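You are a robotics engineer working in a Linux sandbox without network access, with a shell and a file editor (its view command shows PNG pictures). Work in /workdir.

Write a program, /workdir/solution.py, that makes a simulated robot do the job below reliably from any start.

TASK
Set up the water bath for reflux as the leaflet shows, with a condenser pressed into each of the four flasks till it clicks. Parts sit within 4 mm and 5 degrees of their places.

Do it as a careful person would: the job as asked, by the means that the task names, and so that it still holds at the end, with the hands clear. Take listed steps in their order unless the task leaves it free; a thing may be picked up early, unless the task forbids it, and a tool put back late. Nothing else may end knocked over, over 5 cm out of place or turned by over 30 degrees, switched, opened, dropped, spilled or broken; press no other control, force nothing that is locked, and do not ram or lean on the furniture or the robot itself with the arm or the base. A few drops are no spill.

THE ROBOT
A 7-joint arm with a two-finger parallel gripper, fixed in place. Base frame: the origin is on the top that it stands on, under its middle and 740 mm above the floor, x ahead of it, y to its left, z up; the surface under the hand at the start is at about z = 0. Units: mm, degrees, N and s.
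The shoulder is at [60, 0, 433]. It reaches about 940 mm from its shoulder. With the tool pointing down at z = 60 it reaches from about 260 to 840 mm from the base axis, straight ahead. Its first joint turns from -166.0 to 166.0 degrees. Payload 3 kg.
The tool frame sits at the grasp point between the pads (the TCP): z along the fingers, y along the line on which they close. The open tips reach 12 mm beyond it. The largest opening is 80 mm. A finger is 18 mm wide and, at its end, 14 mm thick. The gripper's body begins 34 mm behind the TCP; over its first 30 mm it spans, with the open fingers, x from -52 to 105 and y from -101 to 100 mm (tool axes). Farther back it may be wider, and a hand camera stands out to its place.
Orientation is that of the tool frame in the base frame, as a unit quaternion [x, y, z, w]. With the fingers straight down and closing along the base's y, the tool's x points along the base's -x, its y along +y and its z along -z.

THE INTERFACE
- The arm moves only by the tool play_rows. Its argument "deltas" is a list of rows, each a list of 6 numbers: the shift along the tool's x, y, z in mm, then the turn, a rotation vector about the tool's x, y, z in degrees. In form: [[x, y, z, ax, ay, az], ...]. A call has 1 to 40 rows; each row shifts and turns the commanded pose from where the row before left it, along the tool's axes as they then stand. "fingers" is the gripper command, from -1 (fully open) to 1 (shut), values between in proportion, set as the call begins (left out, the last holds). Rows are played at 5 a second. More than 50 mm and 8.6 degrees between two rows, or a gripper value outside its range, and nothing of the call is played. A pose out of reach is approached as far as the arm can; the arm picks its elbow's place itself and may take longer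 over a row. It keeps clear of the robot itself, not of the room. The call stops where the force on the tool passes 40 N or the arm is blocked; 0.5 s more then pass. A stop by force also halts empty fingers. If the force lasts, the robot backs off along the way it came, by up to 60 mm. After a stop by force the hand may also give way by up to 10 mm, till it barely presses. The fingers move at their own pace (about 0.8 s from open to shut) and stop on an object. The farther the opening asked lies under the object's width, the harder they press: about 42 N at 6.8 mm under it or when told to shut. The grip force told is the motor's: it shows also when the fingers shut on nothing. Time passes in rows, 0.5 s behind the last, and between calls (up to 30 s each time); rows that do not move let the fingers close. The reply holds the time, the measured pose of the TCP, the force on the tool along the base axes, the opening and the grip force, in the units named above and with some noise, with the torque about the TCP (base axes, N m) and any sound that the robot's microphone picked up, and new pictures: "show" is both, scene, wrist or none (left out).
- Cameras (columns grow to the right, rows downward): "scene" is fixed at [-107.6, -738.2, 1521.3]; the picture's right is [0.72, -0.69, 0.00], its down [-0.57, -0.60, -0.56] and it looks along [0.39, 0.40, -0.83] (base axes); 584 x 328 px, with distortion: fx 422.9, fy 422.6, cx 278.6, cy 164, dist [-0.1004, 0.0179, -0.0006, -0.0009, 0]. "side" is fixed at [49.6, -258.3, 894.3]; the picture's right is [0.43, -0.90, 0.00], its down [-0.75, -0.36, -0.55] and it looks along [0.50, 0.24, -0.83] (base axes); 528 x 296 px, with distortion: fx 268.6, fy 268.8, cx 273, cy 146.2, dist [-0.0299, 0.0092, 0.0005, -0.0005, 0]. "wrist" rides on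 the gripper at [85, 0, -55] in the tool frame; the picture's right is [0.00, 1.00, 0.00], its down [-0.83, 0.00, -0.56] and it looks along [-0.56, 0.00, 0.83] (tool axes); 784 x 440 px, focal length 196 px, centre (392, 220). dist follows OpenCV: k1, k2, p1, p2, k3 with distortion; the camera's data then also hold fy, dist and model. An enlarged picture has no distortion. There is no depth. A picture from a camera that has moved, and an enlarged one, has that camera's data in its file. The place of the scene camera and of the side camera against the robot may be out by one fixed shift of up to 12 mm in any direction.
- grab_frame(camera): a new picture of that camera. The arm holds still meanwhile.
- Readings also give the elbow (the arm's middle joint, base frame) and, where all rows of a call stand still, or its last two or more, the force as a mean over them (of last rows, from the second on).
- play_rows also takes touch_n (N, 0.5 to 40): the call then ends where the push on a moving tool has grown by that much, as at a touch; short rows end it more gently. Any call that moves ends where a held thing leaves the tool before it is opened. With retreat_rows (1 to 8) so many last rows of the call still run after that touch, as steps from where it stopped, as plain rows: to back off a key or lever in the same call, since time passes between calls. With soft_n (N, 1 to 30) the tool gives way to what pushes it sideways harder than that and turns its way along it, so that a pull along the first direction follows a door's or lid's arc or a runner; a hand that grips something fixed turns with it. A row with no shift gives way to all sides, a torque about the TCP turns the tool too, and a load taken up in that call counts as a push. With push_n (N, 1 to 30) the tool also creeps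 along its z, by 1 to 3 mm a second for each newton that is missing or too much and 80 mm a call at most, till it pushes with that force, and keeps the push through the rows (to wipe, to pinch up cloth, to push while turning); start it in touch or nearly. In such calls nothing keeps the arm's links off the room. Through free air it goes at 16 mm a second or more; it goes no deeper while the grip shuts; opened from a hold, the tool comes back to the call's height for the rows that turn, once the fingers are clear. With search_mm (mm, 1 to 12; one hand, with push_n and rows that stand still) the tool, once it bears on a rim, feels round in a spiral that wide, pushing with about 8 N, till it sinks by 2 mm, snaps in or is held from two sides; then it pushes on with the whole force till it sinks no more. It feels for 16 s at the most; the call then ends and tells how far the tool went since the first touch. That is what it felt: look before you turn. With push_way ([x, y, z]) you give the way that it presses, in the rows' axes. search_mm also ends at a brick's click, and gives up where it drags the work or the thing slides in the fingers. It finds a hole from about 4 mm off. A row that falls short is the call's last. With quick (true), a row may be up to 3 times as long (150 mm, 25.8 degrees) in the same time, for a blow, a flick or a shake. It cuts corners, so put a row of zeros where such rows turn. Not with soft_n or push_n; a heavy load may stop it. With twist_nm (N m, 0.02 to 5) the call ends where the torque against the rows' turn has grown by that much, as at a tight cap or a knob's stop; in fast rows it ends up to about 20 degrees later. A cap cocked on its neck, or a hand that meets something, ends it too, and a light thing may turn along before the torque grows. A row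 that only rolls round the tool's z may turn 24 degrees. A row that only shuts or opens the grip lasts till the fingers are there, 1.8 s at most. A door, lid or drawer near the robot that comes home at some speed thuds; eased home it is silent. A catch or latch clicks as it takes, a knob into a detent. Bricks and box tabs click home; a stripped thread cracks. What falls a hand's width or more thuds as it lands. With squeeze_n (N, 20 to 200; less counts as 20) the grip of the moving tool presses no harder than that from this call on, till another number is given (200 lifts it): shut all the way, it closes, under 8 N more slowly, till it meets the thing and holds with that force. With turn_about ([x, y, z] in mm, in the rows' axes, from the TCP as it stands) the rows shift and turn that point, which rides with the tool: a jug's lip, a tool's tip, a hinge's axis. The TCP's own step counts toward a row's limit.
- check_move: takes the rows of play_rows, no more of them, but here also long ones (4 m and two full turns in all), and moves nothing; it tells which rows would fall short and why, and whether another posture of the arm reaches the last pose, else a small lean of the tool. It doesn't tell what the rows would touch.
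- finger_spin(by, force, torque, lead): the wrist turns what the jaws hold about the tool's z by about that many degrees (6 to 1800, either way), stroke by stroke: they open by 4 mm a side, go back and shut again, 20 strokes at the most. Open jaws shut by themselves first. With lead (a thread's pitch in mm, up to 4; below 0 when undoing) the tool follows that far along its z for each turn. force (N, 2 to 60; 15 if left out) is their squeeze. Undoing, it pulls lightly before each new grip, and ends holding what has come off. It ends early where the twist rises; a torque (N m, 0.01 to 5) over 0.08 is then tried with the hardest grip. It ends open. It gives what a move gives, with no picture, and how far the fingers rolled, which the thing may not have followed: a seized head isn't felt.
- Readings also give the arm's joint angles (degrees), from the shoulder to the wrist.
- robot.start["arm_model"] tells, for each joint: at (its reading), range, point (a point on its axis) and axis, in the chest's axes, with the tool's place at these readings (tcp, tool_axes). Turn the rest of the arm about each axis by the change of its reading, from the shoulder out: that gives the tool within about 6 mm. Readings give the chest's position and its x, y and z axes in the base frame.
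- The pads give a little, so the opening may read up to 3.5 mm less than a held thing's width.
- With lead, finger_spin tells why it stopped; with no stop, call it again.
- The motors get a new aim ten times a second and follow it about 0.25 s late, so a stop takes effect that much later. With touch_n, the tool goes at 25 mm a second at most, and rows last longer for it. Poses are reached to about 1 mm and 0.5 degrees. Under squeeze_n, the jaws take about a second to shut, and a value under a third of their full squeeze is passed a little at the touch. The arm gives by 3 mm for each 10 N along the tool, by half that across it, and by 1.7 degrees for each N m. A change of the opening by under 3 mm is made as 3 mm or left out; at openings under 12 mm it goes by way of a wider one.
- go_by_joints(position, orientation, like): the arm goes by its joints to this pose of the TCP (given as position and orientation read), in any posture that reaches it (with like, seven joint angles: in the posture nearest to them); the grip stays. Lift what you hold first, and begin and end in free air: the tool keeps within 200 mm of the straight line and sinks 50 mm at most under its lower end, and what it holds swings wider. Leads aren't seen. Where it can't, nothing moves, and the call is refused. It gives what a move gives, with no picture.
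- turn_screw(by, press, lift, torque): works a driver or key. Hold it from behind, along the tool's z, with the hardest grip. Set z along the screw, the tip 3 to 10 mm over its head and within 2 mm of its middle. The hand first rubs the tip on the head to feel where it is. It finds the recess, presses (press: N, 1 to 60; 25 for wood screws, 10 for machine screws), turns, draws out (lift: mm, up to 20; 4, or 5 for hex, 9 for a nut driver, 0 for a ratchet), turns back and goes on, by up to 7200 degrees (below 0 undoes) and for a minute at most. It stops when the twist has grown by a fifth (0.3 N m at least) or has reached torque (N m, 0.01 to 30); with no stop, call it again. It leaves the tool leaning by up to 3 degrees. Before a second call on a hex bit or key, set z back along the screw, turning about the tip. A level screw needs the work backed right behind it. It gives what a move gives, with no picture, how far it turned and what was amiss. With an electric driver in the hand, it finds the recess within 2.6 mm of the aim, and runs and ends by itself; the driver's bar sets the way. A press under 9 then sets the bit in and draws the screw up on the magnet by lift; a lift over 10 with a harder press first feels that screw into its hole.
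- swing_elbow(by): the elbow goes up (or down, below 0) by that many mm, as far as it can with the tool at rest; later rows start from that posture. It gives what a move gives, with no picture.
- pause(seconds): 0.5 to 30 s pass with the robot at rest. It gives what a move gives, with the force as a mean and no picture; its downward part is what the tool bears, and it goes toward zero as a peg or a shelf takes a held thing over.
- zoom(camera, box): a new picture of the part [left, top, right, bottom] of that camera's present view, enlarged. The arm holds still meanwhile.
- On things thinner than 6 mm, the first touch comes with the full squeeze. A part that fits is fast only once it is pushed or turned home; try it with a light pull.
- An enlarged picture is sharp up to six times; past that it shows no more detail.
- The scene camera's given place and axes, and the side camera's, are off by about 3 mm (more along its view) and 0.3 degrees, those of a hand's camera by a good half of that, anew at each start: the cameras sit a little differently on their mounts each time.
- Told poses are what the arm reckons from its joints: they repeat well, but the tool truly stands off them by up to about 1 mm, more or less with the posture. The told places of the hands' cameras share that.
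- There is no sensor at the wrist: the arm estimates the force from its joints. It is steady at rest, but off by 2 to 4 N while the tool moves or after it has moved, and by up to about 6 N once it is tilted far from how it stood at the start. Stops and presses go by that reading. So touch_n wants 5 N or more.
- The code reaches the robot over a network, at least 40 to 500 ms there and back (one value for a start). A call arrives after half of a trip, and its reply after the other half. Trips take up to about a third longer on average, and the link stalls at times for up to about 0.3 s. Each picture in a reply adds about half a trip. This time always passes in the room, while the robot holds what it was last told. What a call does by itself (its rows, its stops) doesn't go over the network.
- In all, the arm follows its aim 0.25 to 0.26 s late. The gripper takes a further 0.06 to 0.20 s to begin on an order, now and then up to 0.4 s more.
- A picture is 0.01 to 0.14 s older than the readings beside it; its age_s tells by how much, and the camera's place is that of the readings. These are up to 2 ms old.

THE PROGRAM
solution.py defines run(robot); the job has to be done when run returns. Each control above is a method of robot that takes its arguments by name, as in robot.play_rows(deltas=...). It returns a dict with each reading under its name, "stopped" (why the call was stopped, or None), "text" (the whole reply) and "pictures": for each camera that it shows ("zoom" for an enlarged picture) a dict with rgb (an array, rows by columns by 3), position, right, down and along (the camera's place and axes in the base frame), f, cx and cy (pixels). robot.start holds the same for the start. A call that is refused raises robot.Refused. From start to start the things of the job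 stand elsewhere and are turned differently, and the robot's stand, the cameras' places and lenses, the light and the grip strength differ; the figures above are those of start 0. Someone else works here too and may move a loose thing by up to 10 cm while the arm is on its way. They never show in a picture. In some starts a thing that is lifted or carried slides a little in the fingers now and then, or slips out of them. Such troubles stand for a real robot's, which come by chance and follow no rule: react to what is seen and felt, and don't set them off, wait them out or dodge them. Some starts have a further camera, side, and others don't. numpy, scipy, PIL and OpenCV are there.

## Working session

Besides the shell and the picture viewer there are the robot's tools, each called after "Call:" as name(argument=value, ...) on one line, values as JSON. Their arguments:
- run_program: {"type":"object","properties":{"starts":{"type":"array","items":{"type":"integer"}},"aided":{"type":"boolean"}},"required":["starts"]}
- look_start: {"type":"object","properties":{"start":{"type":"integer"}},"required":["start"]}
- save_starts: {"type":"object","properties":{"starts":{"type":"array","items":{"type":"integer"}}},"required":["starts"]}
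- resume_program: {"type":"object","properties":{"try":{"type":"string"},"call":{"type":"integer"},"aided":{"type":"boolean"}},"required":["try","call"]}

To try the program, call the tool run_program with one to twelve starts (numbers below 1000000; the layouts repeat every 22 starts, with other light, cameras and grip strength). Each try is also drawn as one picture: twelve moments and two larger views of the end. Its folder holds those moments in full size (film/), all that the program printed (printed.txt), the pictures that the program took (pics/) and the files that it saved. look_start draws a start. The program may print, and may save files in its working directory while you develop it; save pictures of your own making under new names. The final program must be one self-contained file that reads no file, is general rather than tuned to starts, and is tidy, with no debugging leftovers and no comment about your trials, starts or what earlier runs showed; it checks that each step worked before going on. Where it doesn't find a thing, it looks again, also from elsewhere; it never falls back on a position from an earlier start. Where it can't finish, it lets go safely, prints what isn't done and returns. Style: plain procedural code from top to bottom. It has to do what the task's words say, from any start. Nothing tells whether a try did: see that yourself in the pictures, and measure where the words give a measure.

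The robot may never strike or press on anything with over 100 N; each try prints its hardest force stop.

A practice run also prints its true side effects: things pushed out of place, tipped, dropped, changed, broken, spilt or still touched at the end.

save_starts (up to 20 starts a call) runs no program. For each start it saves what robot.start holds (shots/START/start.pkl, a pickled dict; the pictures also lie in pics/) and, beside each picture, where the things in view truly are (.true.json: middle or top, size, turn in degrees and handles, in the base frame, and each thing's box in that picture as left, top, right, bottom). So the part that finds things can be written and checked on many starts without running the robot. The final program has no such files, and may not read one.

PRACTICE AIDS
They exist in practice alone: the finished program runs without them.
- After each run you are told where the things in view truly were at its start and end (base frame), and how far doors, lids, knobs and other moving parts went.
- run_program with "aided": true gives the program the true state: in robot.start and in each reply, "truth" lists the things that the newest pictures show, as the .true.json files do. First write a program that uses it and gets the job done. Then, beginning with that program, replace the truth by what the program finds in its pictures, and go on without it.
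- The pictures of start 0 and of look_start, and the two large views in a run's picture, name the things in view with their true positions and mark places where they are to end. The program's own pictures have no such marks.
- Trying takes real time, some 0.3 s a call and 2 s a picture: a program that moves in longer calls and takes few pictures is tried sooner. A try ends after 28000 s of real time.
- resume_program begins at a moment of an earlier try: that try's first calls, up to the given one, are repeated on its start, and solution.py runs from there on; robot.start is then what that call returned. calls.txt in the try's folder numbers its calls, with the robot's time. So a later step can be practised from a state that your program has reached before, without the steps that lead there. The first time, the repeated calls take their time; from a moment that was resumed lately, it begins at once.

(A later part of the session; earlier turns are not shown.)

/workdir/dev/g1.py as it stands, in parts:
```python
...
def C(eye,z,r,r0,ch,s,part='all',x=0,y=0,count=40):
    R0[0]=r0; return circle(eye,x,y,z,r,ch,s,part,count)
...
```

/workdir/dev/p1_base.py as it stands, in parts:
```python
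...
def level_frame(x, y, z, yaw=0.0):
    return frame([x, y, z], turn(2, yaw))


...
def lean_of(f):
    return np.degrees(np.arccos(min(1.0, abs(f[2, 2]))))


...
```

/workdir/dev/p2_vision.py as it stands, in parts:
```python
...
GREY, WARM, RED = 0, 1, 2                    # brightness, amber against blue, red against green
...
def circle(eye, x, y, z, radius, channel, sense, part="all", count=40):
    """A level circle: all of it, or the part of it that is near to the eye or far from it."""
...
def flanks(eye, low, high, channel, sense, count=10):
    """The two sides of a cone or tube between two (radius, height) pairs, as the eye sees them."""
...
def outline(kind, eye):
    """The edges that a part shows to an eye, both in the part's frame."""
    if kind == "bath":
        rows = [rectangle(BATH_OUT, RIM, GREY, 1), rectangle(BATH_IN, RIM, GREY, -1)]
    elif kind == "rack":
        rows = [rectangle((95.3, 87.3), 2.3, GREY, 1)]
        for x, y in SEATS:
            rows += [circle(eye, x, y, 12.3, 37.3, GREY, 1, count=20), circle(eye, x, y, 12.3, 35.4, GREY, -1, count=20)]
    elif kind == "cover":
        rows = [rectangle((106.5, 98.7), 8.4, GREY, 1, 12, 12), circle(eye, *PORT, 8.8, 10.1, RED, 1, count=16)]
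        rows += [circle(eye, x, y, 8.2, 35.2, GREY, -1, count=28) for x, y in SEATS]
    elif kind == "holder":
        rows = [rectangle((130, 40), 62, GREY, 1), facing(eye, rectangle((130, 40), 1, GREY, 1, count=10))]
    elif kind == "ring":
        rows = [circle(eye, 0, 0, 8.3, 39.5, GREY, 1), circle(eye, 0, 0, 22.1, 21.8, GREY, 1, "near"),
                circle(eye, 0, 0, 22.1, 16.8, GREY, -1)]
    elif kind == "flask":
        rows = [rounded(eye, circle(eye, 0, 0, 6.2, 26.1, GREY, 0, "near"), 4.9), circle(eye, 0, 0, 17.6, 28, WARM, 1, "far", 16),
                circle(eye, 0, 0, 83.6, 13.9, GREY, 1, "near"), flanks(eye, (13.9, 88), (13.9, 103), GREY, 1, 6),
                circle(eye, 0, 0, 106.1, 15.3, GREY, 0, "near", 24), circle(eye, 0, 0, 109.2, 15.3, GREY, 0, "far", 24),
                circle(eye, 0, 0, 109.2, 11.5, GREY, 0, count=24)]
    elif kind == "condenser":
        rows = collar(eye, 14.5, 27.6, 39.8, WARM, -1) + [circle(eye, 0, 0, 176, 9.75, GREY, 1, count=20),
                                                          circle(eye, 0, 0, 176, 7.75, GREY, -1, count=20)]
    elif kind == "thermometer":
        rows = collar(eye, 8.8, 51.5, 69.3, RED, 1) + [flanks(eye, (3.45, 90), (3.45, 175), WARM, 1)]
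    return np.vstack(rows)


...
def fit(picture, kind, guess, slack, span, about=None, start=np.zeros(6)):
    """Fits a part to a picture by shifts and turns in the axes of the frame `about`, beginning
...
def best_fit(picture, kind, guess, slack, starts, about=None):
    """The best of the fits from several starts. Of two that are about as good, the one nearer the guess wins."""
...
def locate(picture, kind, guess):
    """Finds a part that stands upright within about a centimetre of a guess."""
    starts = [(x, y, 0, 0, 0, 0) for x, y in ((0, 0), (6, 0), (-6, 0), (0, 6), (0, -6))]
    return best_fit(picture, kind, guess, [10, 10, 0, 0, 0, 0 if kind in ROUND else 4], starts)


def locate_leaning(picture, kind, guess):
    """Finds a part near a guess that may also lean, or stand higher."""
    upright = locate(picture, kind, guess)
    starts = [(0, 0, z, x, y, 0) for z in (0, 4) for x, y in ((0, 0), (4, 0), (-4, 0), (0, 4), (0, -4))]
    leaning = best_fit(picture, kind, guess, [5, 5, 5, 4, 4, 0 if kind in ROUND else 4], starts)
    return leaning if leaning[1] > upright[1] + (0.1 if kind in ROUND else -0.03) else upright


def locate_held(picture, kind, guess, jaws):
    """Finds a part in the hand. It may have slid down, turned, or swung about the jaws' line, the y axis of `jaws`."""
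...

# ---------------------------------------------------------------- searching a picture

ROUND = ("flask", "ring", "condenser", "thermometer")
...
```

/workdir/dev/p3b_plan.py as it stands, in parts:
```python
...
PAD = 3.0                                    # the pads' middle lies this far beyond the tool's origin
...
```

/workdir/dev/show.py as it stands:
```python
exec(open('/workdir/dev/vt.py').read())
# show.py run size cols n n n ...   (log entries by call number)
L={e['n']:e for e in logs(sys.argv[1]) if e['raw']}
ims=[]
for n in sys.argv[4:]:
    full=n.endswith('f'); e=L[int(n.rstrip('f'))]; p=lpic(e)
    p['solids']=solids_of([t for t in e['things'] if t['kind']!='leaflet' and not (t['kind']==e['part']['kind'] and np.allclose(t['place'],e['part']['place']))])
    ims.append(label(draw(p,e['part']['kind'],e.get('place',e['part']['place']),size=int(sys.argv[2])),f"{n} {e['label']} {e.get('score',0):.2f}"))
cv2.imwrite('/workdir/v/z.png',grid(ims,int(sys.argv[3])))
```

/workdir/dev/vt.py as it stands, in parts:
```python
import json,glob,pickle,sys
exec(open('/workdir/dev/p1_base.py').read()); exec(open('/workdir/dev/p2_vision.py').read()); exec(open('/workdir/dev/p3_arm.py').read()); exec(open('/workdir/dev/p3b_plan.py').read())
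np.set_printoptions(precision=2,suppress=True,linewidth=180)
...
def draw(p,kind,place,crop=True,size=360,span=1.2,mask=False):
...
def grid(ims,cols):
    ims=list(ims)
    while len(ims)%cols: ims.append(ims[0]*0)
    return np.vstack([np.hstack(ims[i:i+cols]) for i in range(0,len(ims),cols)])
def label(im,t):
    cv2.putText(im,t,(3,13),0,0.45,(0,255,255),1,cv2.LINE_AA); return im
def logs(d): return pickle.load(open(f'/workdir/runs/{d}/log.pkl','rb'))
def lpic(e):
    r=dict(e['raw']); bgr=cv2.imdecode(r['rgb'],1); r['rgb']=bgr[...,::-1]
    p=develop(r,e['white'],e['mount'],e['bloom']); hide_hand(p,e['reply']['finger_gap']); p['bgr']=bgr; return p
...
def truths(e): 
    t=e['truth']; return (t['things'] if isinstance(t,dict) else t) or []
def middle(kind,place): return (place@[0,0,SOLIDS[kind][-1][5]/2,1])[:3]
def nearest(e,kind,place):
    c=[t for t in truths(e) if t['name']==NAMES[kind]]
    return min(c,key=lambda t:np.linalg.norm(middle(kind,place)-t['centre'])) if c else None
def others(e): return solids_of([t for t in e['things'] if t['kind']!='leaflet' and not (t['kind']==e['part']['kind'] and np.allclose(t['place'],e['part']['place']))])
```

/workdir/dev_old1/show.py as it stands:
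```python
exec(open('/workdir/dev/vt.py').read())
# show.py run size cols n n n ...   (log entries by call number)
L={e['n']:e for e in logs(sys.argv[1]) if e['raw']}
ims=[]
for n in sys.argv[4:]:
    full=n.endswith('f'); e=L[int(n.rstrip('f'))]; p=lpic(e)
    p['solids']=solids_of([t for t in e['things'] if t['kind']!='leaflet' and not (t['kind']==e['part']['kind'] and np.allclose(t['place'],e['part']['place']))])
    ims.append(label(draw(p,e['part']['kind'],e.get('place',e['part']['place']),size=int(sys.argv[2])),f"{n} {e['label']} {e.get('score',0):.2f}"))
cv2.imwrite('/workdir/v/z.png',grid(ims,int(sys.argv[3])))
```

View /workdir/v/z.png

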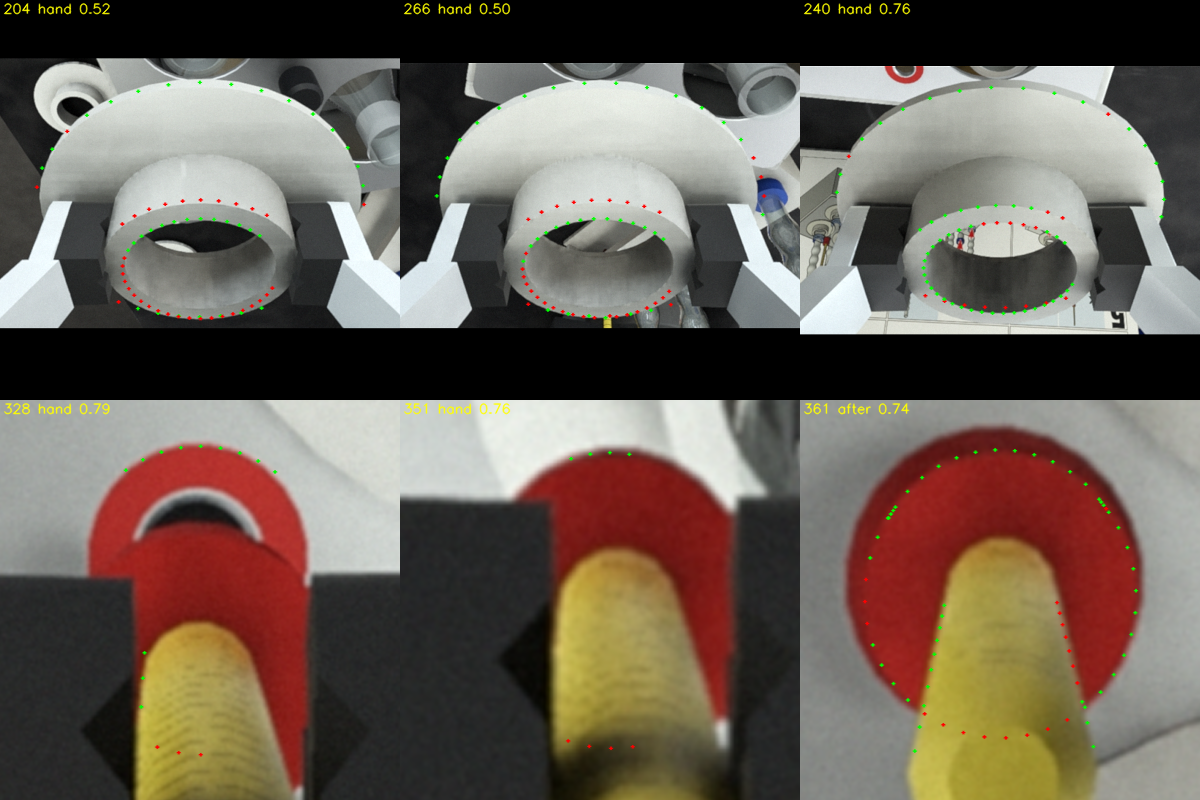

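```bash
cd /workdir; cat > dev/g7.py <<'E'
exec(open('/workdir/dev/vt.py').read())
# g7.py label kinds runs-glob [all] : re-run the fits on logged pictures, list the bad ones
import multiprocessing as mp, os
lab,kinds,pat=sys.argv[1],sys.argv[2].split(','),sys.argv[3]
def work(d):
    r=d.split('/')[-2]; out=[]
    for e in logs(r):
        if e['label']!=lab or e['part']['kind'] not in kinds or not e['raw'] or not truths(e): continue
        kind=e['part']['kind']; p=lpic(e); p['solids']=others(e); g=e['part']['place']
        if lab=='hand': pl,s,sh=locate_held(p,kind,g,level_frame(*(e['tool']@[0,0,PAD,1])[:3],e['pose'][3]))
        elif lab=='after': pl,s,sh=locate_leaning(p,kind,g)
        elif lab=='hover': pl,s,sh=locate(p,kind,g)
        elif lab=='sight': pl,s,sh=fit(p,kind,g,[1.5,1.5,0,0,0,0 if kind in ROUND else .5],4)
        t=nearest(e,kind,g)
        if t is None: continue
        err=middle(kind,pl)-t['centre']; pe=middle(kind,g)-t['centre']
        out.append((r,e['n'],kind,err,pe,lean_of(pl),t['tilt'],s,sh,e['pose'][4],lean_of(g)))
    return out
with mp.Pool(2) as P: R=sum(P.map(work,sorted(glob.glob(f'/workdir/runs/{pat}/log.pkl'))),[])
for kind in kinds:
    K=[x for x in R if x[2]==kind]
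    if not K: continue
    E=np.array([[np.hypot(*x[3][:2]),abs(x[3][2]),abs(x[5]-x[6]),x[7]] for x in K])
    print(kind,len(K),'xy,z,lean,score  median',np.median(E,0),'max',E.max(0),'min score',E[:,3].min().round(2))
    for x,e in zip(K,E):
        if len(sys.argv)>4 or e[0]>2.6 or e[1]>1.6 or e[2]>1.6 or e[3]<0.5:
            print('   %s:%d err%s prior%s lean %.1f (prior %.1f true %d) score %.2f shown %.2f tilt %.0f'%(x[0],x[1],x[3].round(1).tolist(),x[4].round(1).tolist(),x[5],x[10],x[6],x[7],x[8],x[9]))
E
export OMP_NUM_THREADS=1 OPENBLAS_NUM_THREADS=1; time python3 dev/g7.py hand ring,thermometer,condenser,flask,rack,cover '01[345]_*'; python3 dev/g7.py after ring,thermometer,condenser,flask,rack,cover '01[345]_*'
```

```text
ring 37 xy,z,lean,score  median [1.59 0.43 0.39 0.76] max [3.56 2.33 7.47 0.84] min score 0.49
   014_start40:226 err[1.5, 2.1, -0.9] prior[1.6, 1.4, -0.1] lean 0.2 (prior 0.2 true 0) score 0.72 shown 0.78 tilt 0
   015_start33:183 err[0.0, -1.0, -1.4] prior[-0.7, -0.6, -1.4] lean 7.5 (prior 0.0 true 0) score 0.57 shown 0.73 tilt 0
   015_start35:204 err[-0.8, -2.5, 2.1] prior[-0.5, -1.2, 0.1] lean 3.7 (prior 0.1 true 0) score 0.52 shown 0.72 tilt 0
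   015_start35:214 err[-0.9, -2.2, 2.2] prior[-1.1, -2.0, 2.1] lean 0.7 (prior 0.5 true 4) score 0.49 shown 0.72 tilt -4
   015_start35:266 err[-0.3, -3.5, 2.3] prior[-0.5, -0.9, 0.1] lean 3.4 (prior 0.2 true 0) score 0.50 shown 0.73 tilt 0
   015_start35:276 err[-0.9, -3.1, 2.3] prior[-0.6, -2.7, 2.2] lean 0.6 (prior 0.3 true 3) score 0.54 shown 0.72 tilt -3
thermometer 13 xy,z,lean,score  median [1.48 1.18 0.66 0.92] max [24.68 10.61  5.86  0.92] min score 0.55
   015_start22:325 err[4.7, 1.7, 3.0] prior[5.6, 1.5, 5.2] lean 2.5 (prior 2.1 true 0) score 0.92 shown 0.88 tilt 0
   015_start22:346 err[0.6, -0.4, 1.1] prior[2.0, 0.0, 5.8] lean 2.4 (prior 4.4 true 0) score 0.92 shown 0.88 tilt 0
   015_start22:409 err[3.7, 0.4, 3.5] prior[5.7, 0.0, 8.9] lean 0.7 (prior 1.3 true 0) score 0.92 shown 0.88 tilt 0
   015_start35:328 err[-0.8, 3.1, 0.0] prior[-0.1, -0.2, -0.0] lean 3.2 (prior 0.3 true 0) score 0.79 shown 0.21 tilt -46
   015_start35:335 err[-1.4, 6.1, -6.4] prior[-0.5, 3.0, 0.2] lean 3.5 (prior 0.2 true 3) score 0.74 shown 0.32 tilt -43
   015_start35:343 err[-3.8, 24.4, -5.4] prior[-2.3, 6.3, -6.8] lean 12.9 (prior 0.5 true 7) score 0.55 shown 0.16 tilt -39
   015_start35:351 err[-0.4, -3.8, -10.6] prior[-2.9, 23.4, -10.1] lean 20.1 (prior 0.3 true 20) score 0.76 shown 0.18 tilt -26
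condenser 8 xy,z,lean,score  median [1.66 1.22 0.24 0.85] max [2.73 1.47 0.44 0.99] min score 0.7
   013_start5:366 err[-2.2, -1.6, -1.1] prior[-1.4, -1.4, 0.2] lean 0.4 (prior 0.2 true 0) score 0.99 shown 0.97 tilt 0
flask 27 xy,z,lean,score  median [1.24 0.51 0.25 0.82] max [2.09 1.87 0.84 0.93] min score 0.57
   014_start40:132 err[1.0, 1.5, -1.9] prior[0.1, -0.2, 1.3] lean 0.2 (prior 0.2 true 1) score 0.60 shown 0.78 tilt 41
   015_start40:122 err[1.2, 0.0, -1.7] prior[0.3, -0.1, 0.0] lean 0.2 (prior 0.2 true 0) score 0.93 shown 0.73 tilt 7
rack 26 xy,z,lean,score  median [1.15 0.24 0.19 0.75] max [1.97 0.75 0.59 0.85] min score 0.6
cover 10 xy,z,lean,score  median [1.14 0.35 0.26 0.89] max [1.62 1.19 0.54 0.96] min score 0.85
ring 21 xy,z,lean,score  median [1.51 0.   0.   0.81] max [2.23 2.   2.   0.98] min score 0.72
   014_start40:184 err[0.7, 0.3, -2.0] prior[0.5, -0.8, -2.0] lean 0.0 (prior 0.0 true 2) score 0.78 shown 0.82 tilt 1
thermometer 10 xy,z,lean,score  median [2.85 4.72 2.16 0.82] max [5.58 7.91 3.37 0.86] min score 0.74
   013_start5:280 err[-2.5, -2.5, 3.9] prior[-0.2, -1.1, -1.5] lean 2.1 (prior 0.0 true 0) score 0.82 shown 1.00 tilt 7
   015_start22:314 err[-1.4, -0.8, 5.1] prior[2.0, -0.2, -0.5] lean 2.1 (prior 0.0 true 0) score 0.81 shown 1.00 tilt 15
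   015_start22:335 err[2.3, 0.6, 4.9] prior[3.2, 0.7, -0.5] lean 4.4 (prior 0.0 true 1) score 0.83 shown 0.97 tilt -3
   015_start22:356 err[3.1, 0.6, 4.5] prior[2.5, 0.3, -0.5] lean 2.5 (prior 0.0 true 0) score 0.82 shown 1.00 tilt 3
   015_start22:377 err[2.5, 1.4, 4.3] prior[0.7, 0.6, -0.5] lean 2.2 (prior 0.0 true 0) score 0.82 shown 1.00 tilt 1
   015_start22:398 err[5.5, 0.9, 7.9] prior[1.6, 0.6, -0.5] lean 1.3 (prior 0.0 true 0) score 0.86 shown 1.00 tilt 1
   015_start22:419 err[3.0, 0.5, 5.4] prior[1.1, -0.4, -0.5] lean 3.2 (prior 0.0 true 0) score 0.85 shown 1.00 tilt 0
   015_start40:305 err[0.0, -2.8, 5.5] prior[0.2, -0.8, -0.5] lean 2.3 (prior 0.0 true 0) score 0.84 shown 1.00 tilt 19
condenser 8 xy,z,lean,score  median [1.5 0.  0.  0.8] max [2.78 0.   0.   0.86] min score 0.7
   013_start5:376 err[-2.1, -1.9, 0.0] prior[-1.8, -2.3, 0.0] lean 0.0 (prior 0.0 true 0) score 0.86 shown 1.00 tilt -1
flask 27 xy,z,lean,score  median [1.23 0.   0.   0.82] max [2.25 0.   0.   0.92] min score 0.62
rack 7 xy,z,lean,score  median [0.99 0.2  0.12 0.89] max [1.92 0.75 0.19 0.92] min score 0.8
cover 6 xy,z,lean,score  median [1.06 0.33 0.19 0.95] max [1.53 1.49 0.41 0.99] min score 0.83
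real	0m42.985s
user	1m20.536s
sys	0m0.591s
```

```bash
cd /workdir; rm -f v/z.png; cat dev/g1.py | head -60; python3 dev/show.py 015_start22 400 3 298 304 314 188 197 40 2>&1 | tail -2; grep -n "after ring\|hover ring" runs/015_start22/log.txt | cut -c1-40
```

```text
exec(open('/workdir/dev/vt.py').read())
from scipy.optimize import least_squares
from scipy.sparse import lil_matrix
def circle(eye, x, y, z, radius, channel, sense, part="all", count=40):
    out = heading(np.arange(count) * 360.0 / count)
    points = np.array([x, y, z]) + radius * out
    faces = ((eye - np.array([x,y,z]) - 20*out) * out).sum(1) > 0 if False else ((eye - np.array([x,y,z]))*out).sum(1) > R0[0]
    keep = {"all": faces | ~faces, "near": faces, "far": ~faces}[part]
    return edge_rows(points, np.cross([0, 0, 1], out), out, channel, sense)[keep]
R0=[20]
def C(eye,z,r,r0,ch,s,part='all',x=0,y=0,count=40):
    R0[0]=r0; return circle(eye,x,y,z,r,ch,s,part,count)
def bead(eye,z,R,r,ch,s):
    rows=C(eye,z,R,28,ch,s,'near'); n=np.cross(rows[:,3:6],eye-rows[:,:3]); n/=np.linalg.norm(n,axis=1,keepdims=True); n*=np.sign((n*rows[:,6:9]).sum(1))[:,None]
    rows[:,:3]+=r*n; return rows
MODELS={
 'ring':(dict(R=39,zt=8,zb=5,Rc=22,zc=23.3,Rb=17,zl=0.0),lambda e,P:[C(e,P['zb'],P['R'],39,GREY,1,'near'),C(e,P['zt'],P['R'],39,GREY,1,'near'),C(e,P['zt'],P['R'],39,GREY,1,'far'),
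    C(e,P['zc'],P['Rc'],22,GREY,1,'near'),C(e,P['zc'],P['Rb'],17,GREY,-1)]),
 'rack':(dict(a=96,b=88,zp=4,s=44,Ri=34,Ro=37,zr=14,Rk=8,zk=72),lambda e,P:[rectangle((P['a'],P['b']),P['zp'],GREY,1)]+
    [C(e,P['zr'],P[r],35,GREY,s,'all',x*P['s'],y*P['s'],24) for x in(-1,1) for y in(-1,1) for r,s in(('Ri',-1),('Ro',1))]),
 'cover':(dict(a=107,b=99,zp=8,s=44,Rh=35,py=76,Rp=10,zq=8.5,Rq=5,zb=5),lambda e,P:[rectangle((P['a'],P['b']),P['zp'],GREY,1,12,12),C(e,P['zq'],P['Rp'],10,RED,1,'all',0,P['py'],16),C(e,P['zq'],P['Rq'],5,RED,-1,'all',0,P['py'],16)]+
    [C(e,P['zp'],P['Rh'],35,GREY,-1,'near',x*P['s'],y*P['s'],28) for x in(-1,1) for y in(-1,1)]+[C(e,P['zb'],P['Rh'],35,GREY,-1,'far',x*P['s'],y*P['s'],28) for x in(-1,1) for y in(-1,1)]),
 'flask':(dict(Rl=15.5,zl=110,Ri=11.5,Rn=14,zn=86,Rf=29,zf=3,Rs=25,zs=35,zu=106.4,rb=5),lambda e,P:[C(e,P['zl'],P['Rl'],15,GREY,1,'far'),C(e,P['zn'],P['Rn'],14,GREY,1,'near'),flanks(e,(P['Rn'],88),(P['Rn'],103),GREY,1,6),
    C(e,P['zl'],P['Ri'],11,GREY,0),C(e,P['zs'],P['Rs'],25,WARM,1,'near'),C(e,P['zs'],P['Rs'],25,WARM,1,'far'),bead(e,P['zf'],P['Rf'],P['rb'],GREY,0),C(e,P['zs'],P['Rs'],25,GREY,1,'near'),C(e,P['zu'],P['Rl'],15,GREY,0,'near')]),
 'condenser':(dict(R=15,zb=26,zt=38,Ro=9.5,zo=176,Ri=7.5),lambda e,P:[C(e,P['zt'],P['R'],15,WARM,-1,'far'),C(e,P['zb'],P['R'],15,WARM,-1,'near'),flanks(e,(P['R'],28),(P['R'],36),WARM,-1,4),
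    C(e,P['zo'],P['Ro'],10,GREY,1),C(e,P['zo'],P['Ri'],10,GREY,-1)]),
 'thermometer':(dict(R=9,zb=52,zt=70,Rs=3.5),lambda e,P:[C(e,P['zt'],P['R'],9,RED,1,'far'),C(e,P['zb'],P['R'],9,RED,1,'near'),flanks(e,(P['R'],55),(P['R'],67),RED,1,4),flanks(e,(P['Rs'],90),(P['Rs'],175),WARM,1)]),
}
kind=sys.argv[1]; P,mk=MODELS[kind]
P.update(dz=0.0)
for a in sys.argv[2:]:
    if '=' in a: k,v=a.split('='); P[k]=float(v)
FIX=[a[1:] for a in sys.argv[2:] if a[0]=='!']
def outline(k,eye): 
    g=mk(eye,P); r=np.vstack(g); outline.g=np.concatenate([np.full(len(x),i) for i,x in enumerate(g)]); return r
NAMES = {'condenser': 'air condenser', 'cover': 'bath cover', 'thermometer': 'bath thermometer', 'ring': 'cover ring', 'rack': 'flask rack', 'flask': 'reflux flask'}
V=[]
for d in sorted(glob.glob('/workdir/runs/01[134]_*/log.pkl')+glob.glob('/workdir/runs/01[5-9]_*/log.pkl')):
    r=d.split('/')[-2]
    for e in logs(r):
        if e['raw'] and e['part'] and e['part']['kind']==kind and e['label'] in('hover','after','entry','hand') and e['truth']:
            tr=e['truth']['things'] if isinstance(e['truth'],dict) else e['truth']
            pl=(e['part']['place'] if e['label'] in('after','hand') else e['place']).copy(); top=SOLIDS[kind][-1][5]/2
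            t=min([t for t in tr if t['name']==NAMES[kind]],key=lambda t:np.linalg.norm((pl@[0,0,top,1])[:3]-t['centre']))
            if t['tilt']>0 or np.linalg.norm((pl@[0,0,top,1])[:3]-t['centre'])>4: continue
            if e['label']=='after' and kind=='thermometer': pl[2,3]=57
            p=lpic(e); p['solids']=solids_of([t for t in e['things'] if t['kind']!='leaflet' and not (t['kind']==kind and np.allclose(t['place'],e['part']['place']))])
            V.append(dict(p=p,cam=p['camera'].copy(),place=pl,name=f"{r[4:]}:{e['n']} {e['label']}",label=e['label'],t=t,x=np.zeros(3),run=r))
V=V[::max(1,len(V)//70)]
keys=[k for k in P if k not in FIX]; P0=dict(P)
def pose(v,x): return v['place']@nudge([x[0],x[1],0,0,0,x[2]*(kind not in ROUND)])
for span in (3,2,1.2,1.0):
    for v in V:
        pl=pose(v,v['x']); v['eye']=(np.linalg.inv(pl)@v['p']['camera'])[:3,3]
        rows=outline(kind,v['eye']); px,_=project(v['p'],carry_points(pl,rows[:,:3])); v['seen']=in_view(v['p'],px)&in_sight(v['p'],carry_points(pl,rows[:,:3]))
        v['e']=find_edges(v['p'],kind,pl,span); v['g']=outline.g[v['seen']]
    V=[v for v in V if v['e'] is not None]
    def res(z):
        P.update(zip(keys,z[:len(keys)])); out=[]
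        for i,v in enumerate(V):
                            ~^^^^^^^^^^^^^^^^^^^^
KeyError: 40
64:182  298s hover ring true[552, -105, 
72:200  321s after ring true[553, 125, 1
75:208  334s hover ring true[671, -116, 
83:225  355s after ring true[553, 36, 11
86:233  368s hover ring true[451, -82, 1
91:246  389s hover ring true[798, -98, 1
99:264  413s after ring true[465, 124, 1
102:272  427s hover ring true[451, -82, 
110:290  449s after ring true[465, 37, 1
```

```bash
cd /workdir; rm -f v/z.png; grep -h "hover ring\|after ring" runs/015_start35/log.txt | cut -c1-30 | head -3; cat > dev/show2.py <<'E'
exec(open('/workdir/dev/vt.py').read())
# show2.py size cols run:n ...   the logged fits; run:n:p draws the prior instead
ims=[]; cache={}
for a in sys.argv[3:]:
    r,n,*f=a.split(':')
    if r not in cache: cache[r]={e['n']:e for e in logs(r) if e['raw']}
    e=cache[r][int(n)]; p=lpic(e); p['solids']=others(e)
    ims.append(label(draw(p,e['part']['kind'],e['part']['place'] if f else e.get('place',e['part']['place']),size=int(sys.argv[1])),f"{a[4:]} {e['label']} {e.get('score',0):.2f}"))
cv2.imwrite('/workdir/v/z.png',grid(ims,int(sys.argv[2])))
E
python3 dev/show2.py 400 3 015_start22:298 015_start22:304 015_start22:314:p 015_start33:183:p 015_start35:198 015_start35:226; sed -n 60,80p dev/g1.py
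```

```text
198  381s hover ring true[355,
226  438s after ring true[214,
234  456s hover ring true[345,
        for i,v in enumerate(V):
            e=dict(v['e'],points=outline(kind,v['eye'])[v['seen'],:3])
            v['p']['camera']=v['cam']@nudge([0,0,P['dz'],0,0,0]); out.append(misses(v['p'],pose(v,z[len(keys)+3*i:][:3]),e)*e['weight'])
        return np.concatenate(out+[0.05*(z[:len(keys)]-[P0[k] for k in keys]),0.02*z[len(keys):]])
    z=np.r_[[P[k] for k in keys],np.concatenate([v['x'] for v in V])]
    n=sum(len(v['e']['weight']) for v in V); S=lil_matrix((n+len(z),len(z))); S[:,:len(keys)]=1; o=0
    for i,v in enumerate(V): m=len(v['e']['weight']); S[o:o+m,len(keys)+3*i:len(keys)+3*i+3]=1; o+=m
    for i in range(len(z)): S[n+i,i]=1
    z=least_squares(res,z,jac_sparsity=S,loss='cauchy',f_scale=span*0.2,max_nfev=15,diff_step=None).x; res(z)
    for i,v in enumerate(V): v['x']=z[len(keys)+3*i:][:3]
print(kind,len(V),{k:round(float(x),2) for k,x in P.items()})
for lab in ('hover','hand','entry','after'):
    W=[v for v in V if v['label']==lab]
    if not W: continue
    ag=[(v['g'],agreement(v['p'],pose(v,v['x']),find_edges(v['p'],kind,pose(v,v['x']),1.2))) for v in W]
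    ag=[a for a in ag if len(a[0])==len(a[1])]
    g=np.concatenate([a[0] for a in ag]); a=np.concatenate([a[1] for a in ag])
    print(lab,len(W),'agree by group',[round(float(a[g==i].mean()),2) for i in np.unique(g)])
    print('   shift in tool-yaw frame', np.round(np.mean([ (v['p']['camera'][:3,:3].T@(pose(v,v['x'])-v['place'])[:3,3]) for v in W],0),2), 'sd',np.round(np.std([v['x'] for v in W],0),2))
ims=[label(draw(v['p'],kind,pose(v,v['x']),size=390),v['name']) for v in [v for v in V if v['label']=='hand'][-8:]]
cv2.imwrite('/workdir/v/z.png',grid(ims,4))
```

View /workdir/v/z.png

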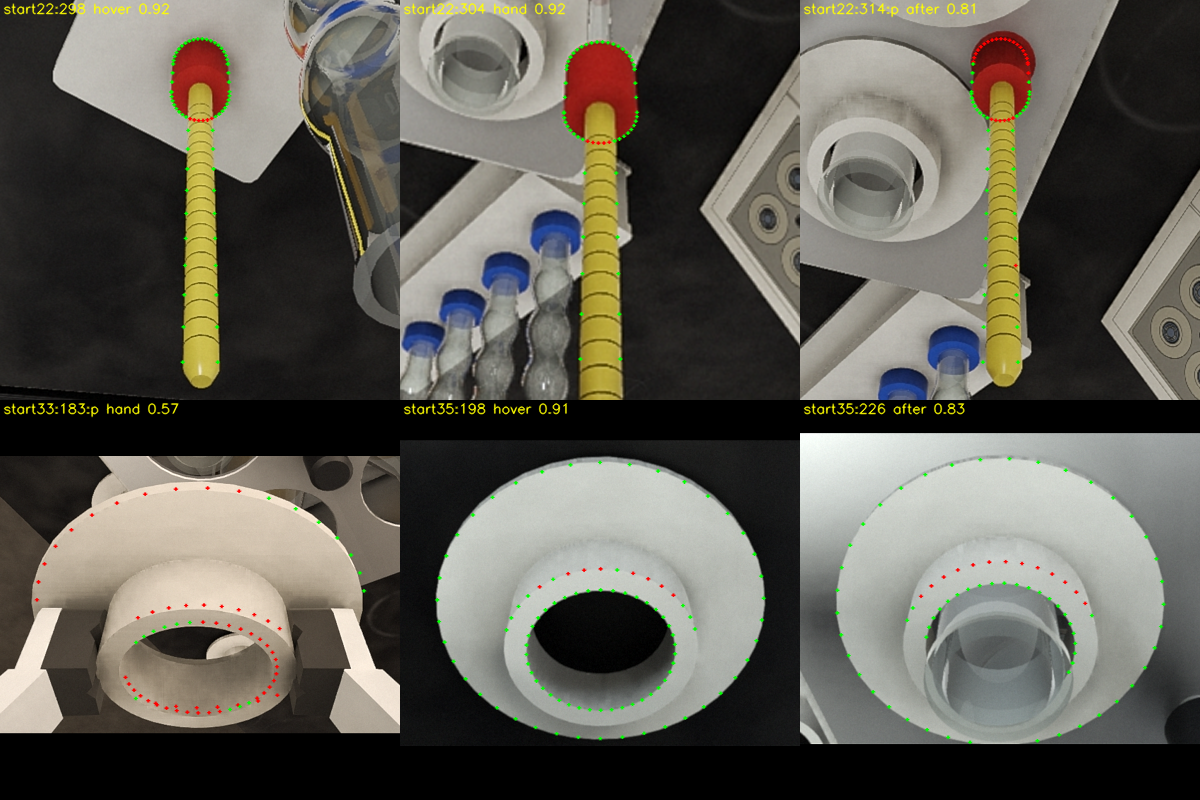

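```bash
cd /workdir; python3 - <<'E'
s=open('dev/g1.py').read()
a=s.index(" 'ring':(dict("); b=s.index(" 'rack':(dict(")
s=s[:a]+""" 'ring':(dict(R=39.5,zt=8.3,zb=5,Rc=21.8,zc=22.1,Rb=16.8,zl=0.0,Rl=16.8),lambda e,P:[C(e,P['zb'],P['R'],39,GREY,0,'near'),C(e,P['zt'],P['R'],39,GREY,0,'near'),C(e,P['zt'],P['R'],39,GREY,0,'far'),
    C(e,P['zc'],P['Rc'],22,GREY,0,'near'),C(e,P['zc'],P['Rc'],22,GREY,0,'far'),C(e,P['zc'],P['Rb'],17,GREY,0,'near'),C(e,P['zc'],P['Rb'],17,GREY,0,'far'),(lambda r:r[r[:,:2]@e[:2]/np.hypot(*e[:2])<-0.6*np.hypot(r[:,0],r[:,1])])(C(e,P['zl'],P['Rl'],17,GREY,0,'far'))]),
"""+s[b:]
s=s.replace("flanks(e,(P['Rs'],90),(P['Rs'],175),WARM,1)]),","flanks(e,(P['Rs'],90),(P['Rs'],175),WARM,1),C(e,P['zj'],P['Rs'],3.5,GREY,1,'near',count=24),C(e,P['zj'],P['Rs'],3.5,RED,-1,'near',count=24)]),").replace("dict(R=9,zb=52,zt=70,Rs=3.5)","dict(R=9,zb=52,zt=70,Rs=3.5,zj=70)")
s=s.replace("if t['tilt']>0 or","if t['tilt']>0 or lean_of(pl)>1 or")
open('dev/g1.py','w').write(s)
E
export OMP_NUM_THREADS=1 OPENBLAS_NUM_THREADS=1; (python3 dev/g1.py thermometer '!dz' > /tmp/t.txt 2>&1 &) ; sleep 20; python3 dev/g1.py ring '!dz'; cat /tmp/t.txt
```

```text
ring 81 {'R': 39.57, 'zt': 8.13, 'zb': 5.24, 'Rc': 21.76, 'zc': 21.92, 'Rb': 16.79, 'zl': -0.38, 'Rl': 16.51, 'dz': 0.0}
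hover 27 agree by group [0.99, 1.0, 1.0, 0.91, 0.79, 1.0, 0.99, 0.0]
   shift in tool-yaw frame [-0.01  0.17  0.12] sd [0.15 0.16 0.  ]
hand 23 agree by group [0.9, 0.72, 0.4, 0.75, 0.82, 0.89, 0.77, 0.2]
   shift in tool-yaw frame [ 0.   -0.23 -0.17] sd [0.42 0.4  0.  ]
entry 9 agree by group [0.87, 0.82, 0.59, 0.7, 0.79, 0.64, 0.25]
   shift in tool-yaw frame [ 0.05 -0.08 -0.05] sd [0.43 0.25 0.  ]
after 22 agree by group [0.83, 0.99, 0.63, 0.91, 0.64, 0.98, 0.95]
   shift in tool-yaw frame [0.13 0.3  0.22] sd [0.62 0.46 0.  ]
thermometer 21 {'R': 8.83, 'zb': 51.52, 'zt': 69.19, 'Rs': 3.45, 'zj': 69.14, 'dz': 0.0}
hover 5 agree by group [0.75, 1.0, 1.0, 0.97, 1.0, 1.0]
   shift in tool-yaw frame [0.   0.05 0.07] sd [0.07 0.03 0.  ]
hand 5 agree by group [0.74, 1.0, 1.0, 1.0, 1.0, 1.0]
   shift in tool-yaw frame [-0.52 -0.35 -0.32] sd [0.46 0.52 0.  ]
entry 2 agree by group [0.76, 1.0, 1.0, 1.0, 1.0, 1.0]
   shift in tool-yaw frame [-0.46 -0.29 -0.33] sd [0.08 0.23 0.  ]
after 9 agree by group [0.74, 0.08, 0.67, 0.96, 1.0, 1.0]
   shift in tool-yaw frame [-0.09 -0.07  0.07] sd [0.76 0.48 0.  ]
```

```bash
cd /workdir; cat > dev/sub.py <<'E'
def sub(f,a,b,n=1):
    f='/workdir/dev/'+f; s=open(f).read(); assert s.count(a)>=1,(f,a); open(f,'w').write(s.replace(a,b) if n==0 else s.replace(a,b,n))
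def between(f,a,b,new):
    f='/workdir/dev/'+f; s=open(f).read(); i=s.index(a); j=s.index(b,i); open(f,'w').write(s[:i]+new+s[j:])
E
python3 - <<'E'
exec(open('/workdir/dev/sub.py').read())
f='p2_vision.py'
sub(f,'''    elif kind == "ring":
        rows = [circle(eye, 0, 0, 8.3''','''    elif kind == "ring" and np.linalg.norm(eye) < 250:
        rows = [circle(eye, 0, 0, 8.1, 39.6, GREY, 0), circle(eye, 0, 0, 5.2, 39.6, GREY, 0, "near"),
                circle(eye, 0, 0, 21.9, 21.8, GREY, 0), circle(eye, 0, 0, 21.9, 16.8, GREY, 0)]
    elif kind == "ring":
        rows = [circle(eye, 0, 0, 8.3''')
sub(f,'''[flanks(eye, (3.45, 90), (3.45, 175), WARM, 1)]''','''[flanks(eye, (3.45, 75), (3.45, 175), WARM, 1, 14),
                                                       circle(eye, 0, 0, 69.2, 3.45, RED, -1, "near", 32)]''')
between(f,'def locate_leaning','# ---------------------------------------------------------------- searching','''def plainest(*fits):
    """The first of some fits that agrees about as well as the best of them."""
    return next(found for found in fits if found[1] > max(score for _, score, _ in fits) - 0.1)


def locate_leaning(picture, kind, guess):
    """Finds a part near a guess that may also lean, or stand higher."""
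    starts = [(0, 0, z, x, y, 0) for z in (0, 4) for x, y in ((0, 0), (4, 0), (-4, 0), (0, 4), (0, -4))]
    return plainest(locate(picture, kind, guess), best_fit(picture, kind, guess, [5, 5, 5, 4, 4, 0 if kind in ROUND else 4], starts))


def locate_held(picture, kind, guess, jaws):
    """Finds a part in the hand. It may have slid down, turned, or swung about the jaws' line, the y axis of `jaws`."""
    spin = 0 if kind in ROUND else 4
    starts = [(0, 0, z, 0, swing, yaw) for swing in (0, 5, -5, 11, -11, 18, -18) for z in (0, -6) for yaw in sorted({0, spin, -spin}, key=abs)]
    return plainest(fit(picture, kind, guess, [1, 0.5, 0.3, 0.1, 0.2, spin], 3, jaws),
                    best_fit(picture, kind, guess, [3, 1, 3, 0, 0, spin], [start for start in starts if not start[4]], jaws),
                    best_fit(picture, kind, guess, [3, 1, 3, 1, 3, spin], starts, jaws))


''')
E
export OMP_NUM_THREADS=1 OPENBLAS_NUM_THREADS=1; time python3 dev/g7.py hand ring,thermometer,condenser,flask,rack,cover '01[345]_*'; python3 dev/g7.py after ring,thermometer,condenser,flask,rack,cover '01[345]_*';  python3 dev/g7.py hover ring,thermometer,condenser,flask,rack,cover '01[345]_*' | grep -v "prior\[-\?[0-9][0-9]"
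```

```text
ring 37 xy,z,lean,score  median [1.35 0.32 0.26 0.86] max [2.68 2.17 2.72 0.93] min score 0.67
   014_start40:226 err[1.6, 2.1, -0.5] prior[1.6, 1.4, -0.1] lean 0.2 (prior 0.2 true 0) score 0.83 shown 0.77 tilt 0
   015_start35:276 err[-0.9, -2.4, 2.2] prior[-0.6, -2.7, 2.2] lean 0.3 (prior 0.3 true 3) score 0.71 shown 0.72 tilt -3
thermometer 13 xy,z,lean,score  median [1.56 0.92 0.47 0.94] max [ 5.84 10.63  4.37  0.94] min score 0.8
   015_start22:325 err[5.5, 2.0, 5.2] prior[5.6, 1.5, 5.2] lean 2.1 (prior 2.1 true 0) score 0.94 shown 0.89 tilt 0
   015_start22:346 err[-0.2, -0.6, 0.9] prior[2.0, 0.0, 5.8] lean 4.4 (prior 4.4 true 0) score 0.94 shown 0.89 tilt 0
   015_start22:367 err[2.3, 1.2, 5.0] prior[2.3, 1.2, 5.1] lean 2.4 (prior 2.5 true 0) score 0.93 shown 0.89 tilt 0
   015_start22:388 err[2.5, 1.0, 5.0] prior[2.4, 1.4, 5.1] lean 2.2 (prior 2.2 true 0) score 0.94 shown 0.89 tilt 0
   015_start22:409 err[5.5, 0.5, 8.8] prior[5.7, 0.0, 8.9] lean 1.3 (prior 1.3 true 0) score 0.86 shown 0.89 tilt 0
   015_start35:343 err[-1.2, -1.1, -6.4] prior[-2.3, 6.3, -6.8] lean 5.7 (prior 0.5 true 7) score 0.80 shown 0.22 tilt -39
   015_start35:351 err[-0.3, -3.8, -10.6] prior[-2.9, 23.4, -10.1] lean 20.1 (prior 0.3 true 20) score 0.83 shown 0.23 tilt -26
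condenser 8 xy,z,lean,score  median [1.7  0.53 0.2  0.85] max [3.19 1.43 0.44 0.99] min score 0.66
   013_start5:342 err[-2.7, -0.8, -0.3] prior[-1.3, -0.8, 0.4] lean 0.2 (prior 0.3 true 0) score 0.94 shown 0.99 tilt 0
   013_start5:366 err[-2.5, -2.0, -0.5] prior[-1.4, -1.4, 0.2] lean 0.4 (prior 0.2 true 0) score 0.99 shown 0.97 tilt 0
flask 27 xy,z,lean,score  median [1.19 0.4  0.24 0.82] max [2.02 1.7  0.82 0.93] min score 0.57
   015_start40:122 err[1.2, 0.0, -1.7] prior[0.3, -0.1, 0.0] lean 0.2 (prior 0.2 true 0) score 0.93 shown 0.73 tilt 7
rack 26 xy,z,lean,score  median [1.18 0.21 0.18 0.74] max [1.92 0.74 0.62 0.85] min score 0.58
cover 10 xy,z,lean,score  median [1.14 0.35 0.22 0.9 ] max [1.58 0.75 0.43 0.96] min score 0.78
ring 21 xy,z,lean,score  median [1.38 0.   0.   0.86] max [2.01 2.   2.   0.98] min score 0.74
   014_start40:184 err[0.4, 0.4, -2.0] prior[0.5, -0.8, -2.0] lean 0.0 (prior 0.0 true 2) score 0.85 shown 0.79 tilt 1
thermometer 10 xy,z,lean,score  median [1.66 3.87 3.69 0.85] max [2.48 5.14 4.98 0.87] min score 0.76
   013_start5:280 err[-1.3, -2.1, 3.1] prior[-0.2, -1.1, -1.5] lean 3.5 (prior 0.0 true 0) score 0.86 shown 1.00 tilt 7
   015_start22:314 err[0.1, -0.3, 4.3] prior[2.0, -0.2, -0.5] lean 3.9 (prior 0.0 true 0) score 0.86 shown 1.00 tilt 15
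   015_start22:335 err[2.2, 0.6, 5.1] prior[3.2, 0.7, -0.5] lean 4.3 (prior 0.0 true 1) score 0.86 shown 0.98 tilt -3
   015_start22:356 err[1.9, 0.2, 3.6] prior[2.5, 0.3, -0.5] lean 3.8 (prior 0.0 true 0) score 0.85 shown 1.00 tilt 3
   015_start22:377 err[1.4, 1.0, 3.4] prior[0.7, 0.6, -0.5] lean 3.6 (prior 0.0 true 0) score 0.84 shown 1.00 tilt 1
   015_start22:398 err[1.9, 0.7, 4.1] prior[1.6, 0.6, -0.5] lean 5.0 (prior 0.0 true 0) score 0.86 shown 0.98 tilt 1
   015_start22:419 err[1.6, 0.4, 4.3] prior[1.1, -0.4, -0.5] lean 4.9 (prior 0.0 true 0) score 0.84 shown 1.00 tilt 0
   015_start40:305 err[0.7, -1.3, 4.6] prior[0.2, -0.8, -0.5] lean 4.3 (prior 0.0 true 0) score 0.87 shown 1.00 tilt 19
condenser 8 xy,z,lean,score  median [1.5 0.  0.  0.8] max [2.78 0.   0.   0.86] min score 0.7
   013_start5:376 err[-2.1, -1.9, 0.0] prior[-1.8, -2.3, 0.0] lean 0.0 (prior 0.0 true 0) score 0.86 shown 1.00 tilt -1
flask 27 xy,z,lean,score  median [1.23 0.   0.   0.82] max [2.25 0.   0.   0.92] min score 0.62
rack 7 xy,z,lean,score  median [1.04 0.   0.   0.88] max [1.97 0.   0.   0.92] min score 0.8
cover 6 xy,z,lean,score  median [1.12 0.   0.   0.94] max [1.47 1.49 0.41 0.99] min score 0.83
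ring 26 xy,z,lean,score  median [1.21 0.5  0.   0.95] max [3.89 5.41 6.54 1.  ] min score 0.52
   014_start22:231 err[3.4, -1.9, 5.4] prior[3.5, -3.5, 5.4] lean 0.3 (prior 0.3 true 0) score 0.53 shown 0.81 tilt 0
   014_start22:267 err[0.4, 0.4, 2.1] prior[1.0, -0.4, 2.1] lean 0.5 (prior 0.5 true 7) score 0.72 shown 0.81 tilt 0
   014_start22:303 err[2.8, -1.5, 5.2] prior[4.1, -2.4, 5.2] lean 0.3 (prior 0.3 true 0) score 0.52 shown 0.83 tilt 0
thermometer 15 xy,z,lean,score  median [2.82 4.87 2.22 0.84] max [5.08 7.9  4.37 0.94] min score 0.77
   015_start22:319 err[4.0, 1.3, 4.9] prior[-1.4, -0.8, 5.1] lean 2.1 (prior 2.1 true 0) score 0.77 shown 1.00 tilt 0
   015_start22:340 err[1.7, 0.6, 4.9] prior[2.3, 0.6, 4.9] lean 4.4 (prior 4.4 true 0) score 0.85 shown 1.00 tilt 0
   015_start22:361 err[2.8, 0.4, 4.5] prior[3.1, 0.6, 4.5] lean 2.5 (prior 2.5 true 0) score 0.84 shown 1.00 tilt 0
   015_start22:382 err[2.1, 1.2, 4.2] prior[2.5, 1.4, 4.3] lean 2.2 (prior 2.2 true 0) score 0.83 shown 1.00 tilt 0
   015_start22:403 err[5.0, 0.8, 7.9] prior[5.5, 0.9, 7.9] lean 1.3 (prior 1.3 true 0) score 0.84 shown 1.00 tilt 0
   015_start40:310 err[3.6, 3.0, 5.2] prior[0.0, -2.8, 5.5] lean 2.3 (prior 2.3 true 0) score 0.82 shown 1.00 tilt 0
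   015_start40:315 err[3.6, 3.0, 5.2] prior[0.0, -2.8, 5.5] lean 2.3 (prior 2.3 true 0) score 0.82 shown 1.00 tilt 0
   015_start40:320 err[3.6, 3.1, 5.2] prior[0.0, -2.8, 5.5] lean 2.3 (prior 2.3 true 0) score 0.82 shown 1.00 tilt 0
   015_start40:325 err[3.6, 2.9, 5.3] prior[0.0, -2.8, 5.5] lean 2.3 (prior 2.3 true 0) score 0.83 shown 1.00 tilt 0
   015_start40:330 err[3.4, 3.3, 5.2] prior[0.0, -2.8, 5.5] lean 2.3 (prior 2.3 true 0) score 0.82 shown 1.00 tilt 0
condenser 12 xy,z,lean,score  median [2.26 0.   0.   0.75] max [3.97 0.   0.   0.91] min score 0.65
   013_start5:360 err[-2.4, -3.2, 0.0] prior[-2.1, -2.4, 0.0] lean 0.0 (prior 0.0 true 0) score 0.88 shown 1.00 tilt 0
   014_start40:293 err[2.3, 1.6, 0.0] prior[4.0, -5.8, 0.0] lean 0.0 (prior 0.0 true 0) score 0.75 shown 0.45 tilt 0
   014_start40:303 err[2.3, 1.5, 0.0] prior[4.0, -5.8, 0.0] lean 0.0 (prior 0.0 true 0) score 0.74 shown 0.45 tilt 0
   014_start40:313 err[2.4, 1.5, 0.0] prior[4.0, -5.8, 0.0] lean 0.0 (prior 0.0 true 0) score 0.77 shown 0.45 tilt 0
   014_start40:323 err[2.5, 1.5, 0.0] prior[4.0, -5.8, 0.0] lean 0.0 (prior 0.0 true 0) score 0.76 shown 0.45 tilt 0
flask 30 xy,z,lean,score  median [1.08 0.   0.   0.85] max [80.68  0.    0.    0.97] min score 0.14
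rack 14 xy,z,lean,score  median [1.33 0.   0.   0.77] max [65.42  0.61  0.28  0.94] min score 0.06
cover 7 xy,z,lean,score  median [1.2  0.   0.   0.97] max [58.36  0.    0.    1.  ] min score 0.04
real	0m48.766s
user	1m30.989s
sys	0m0.237s
```

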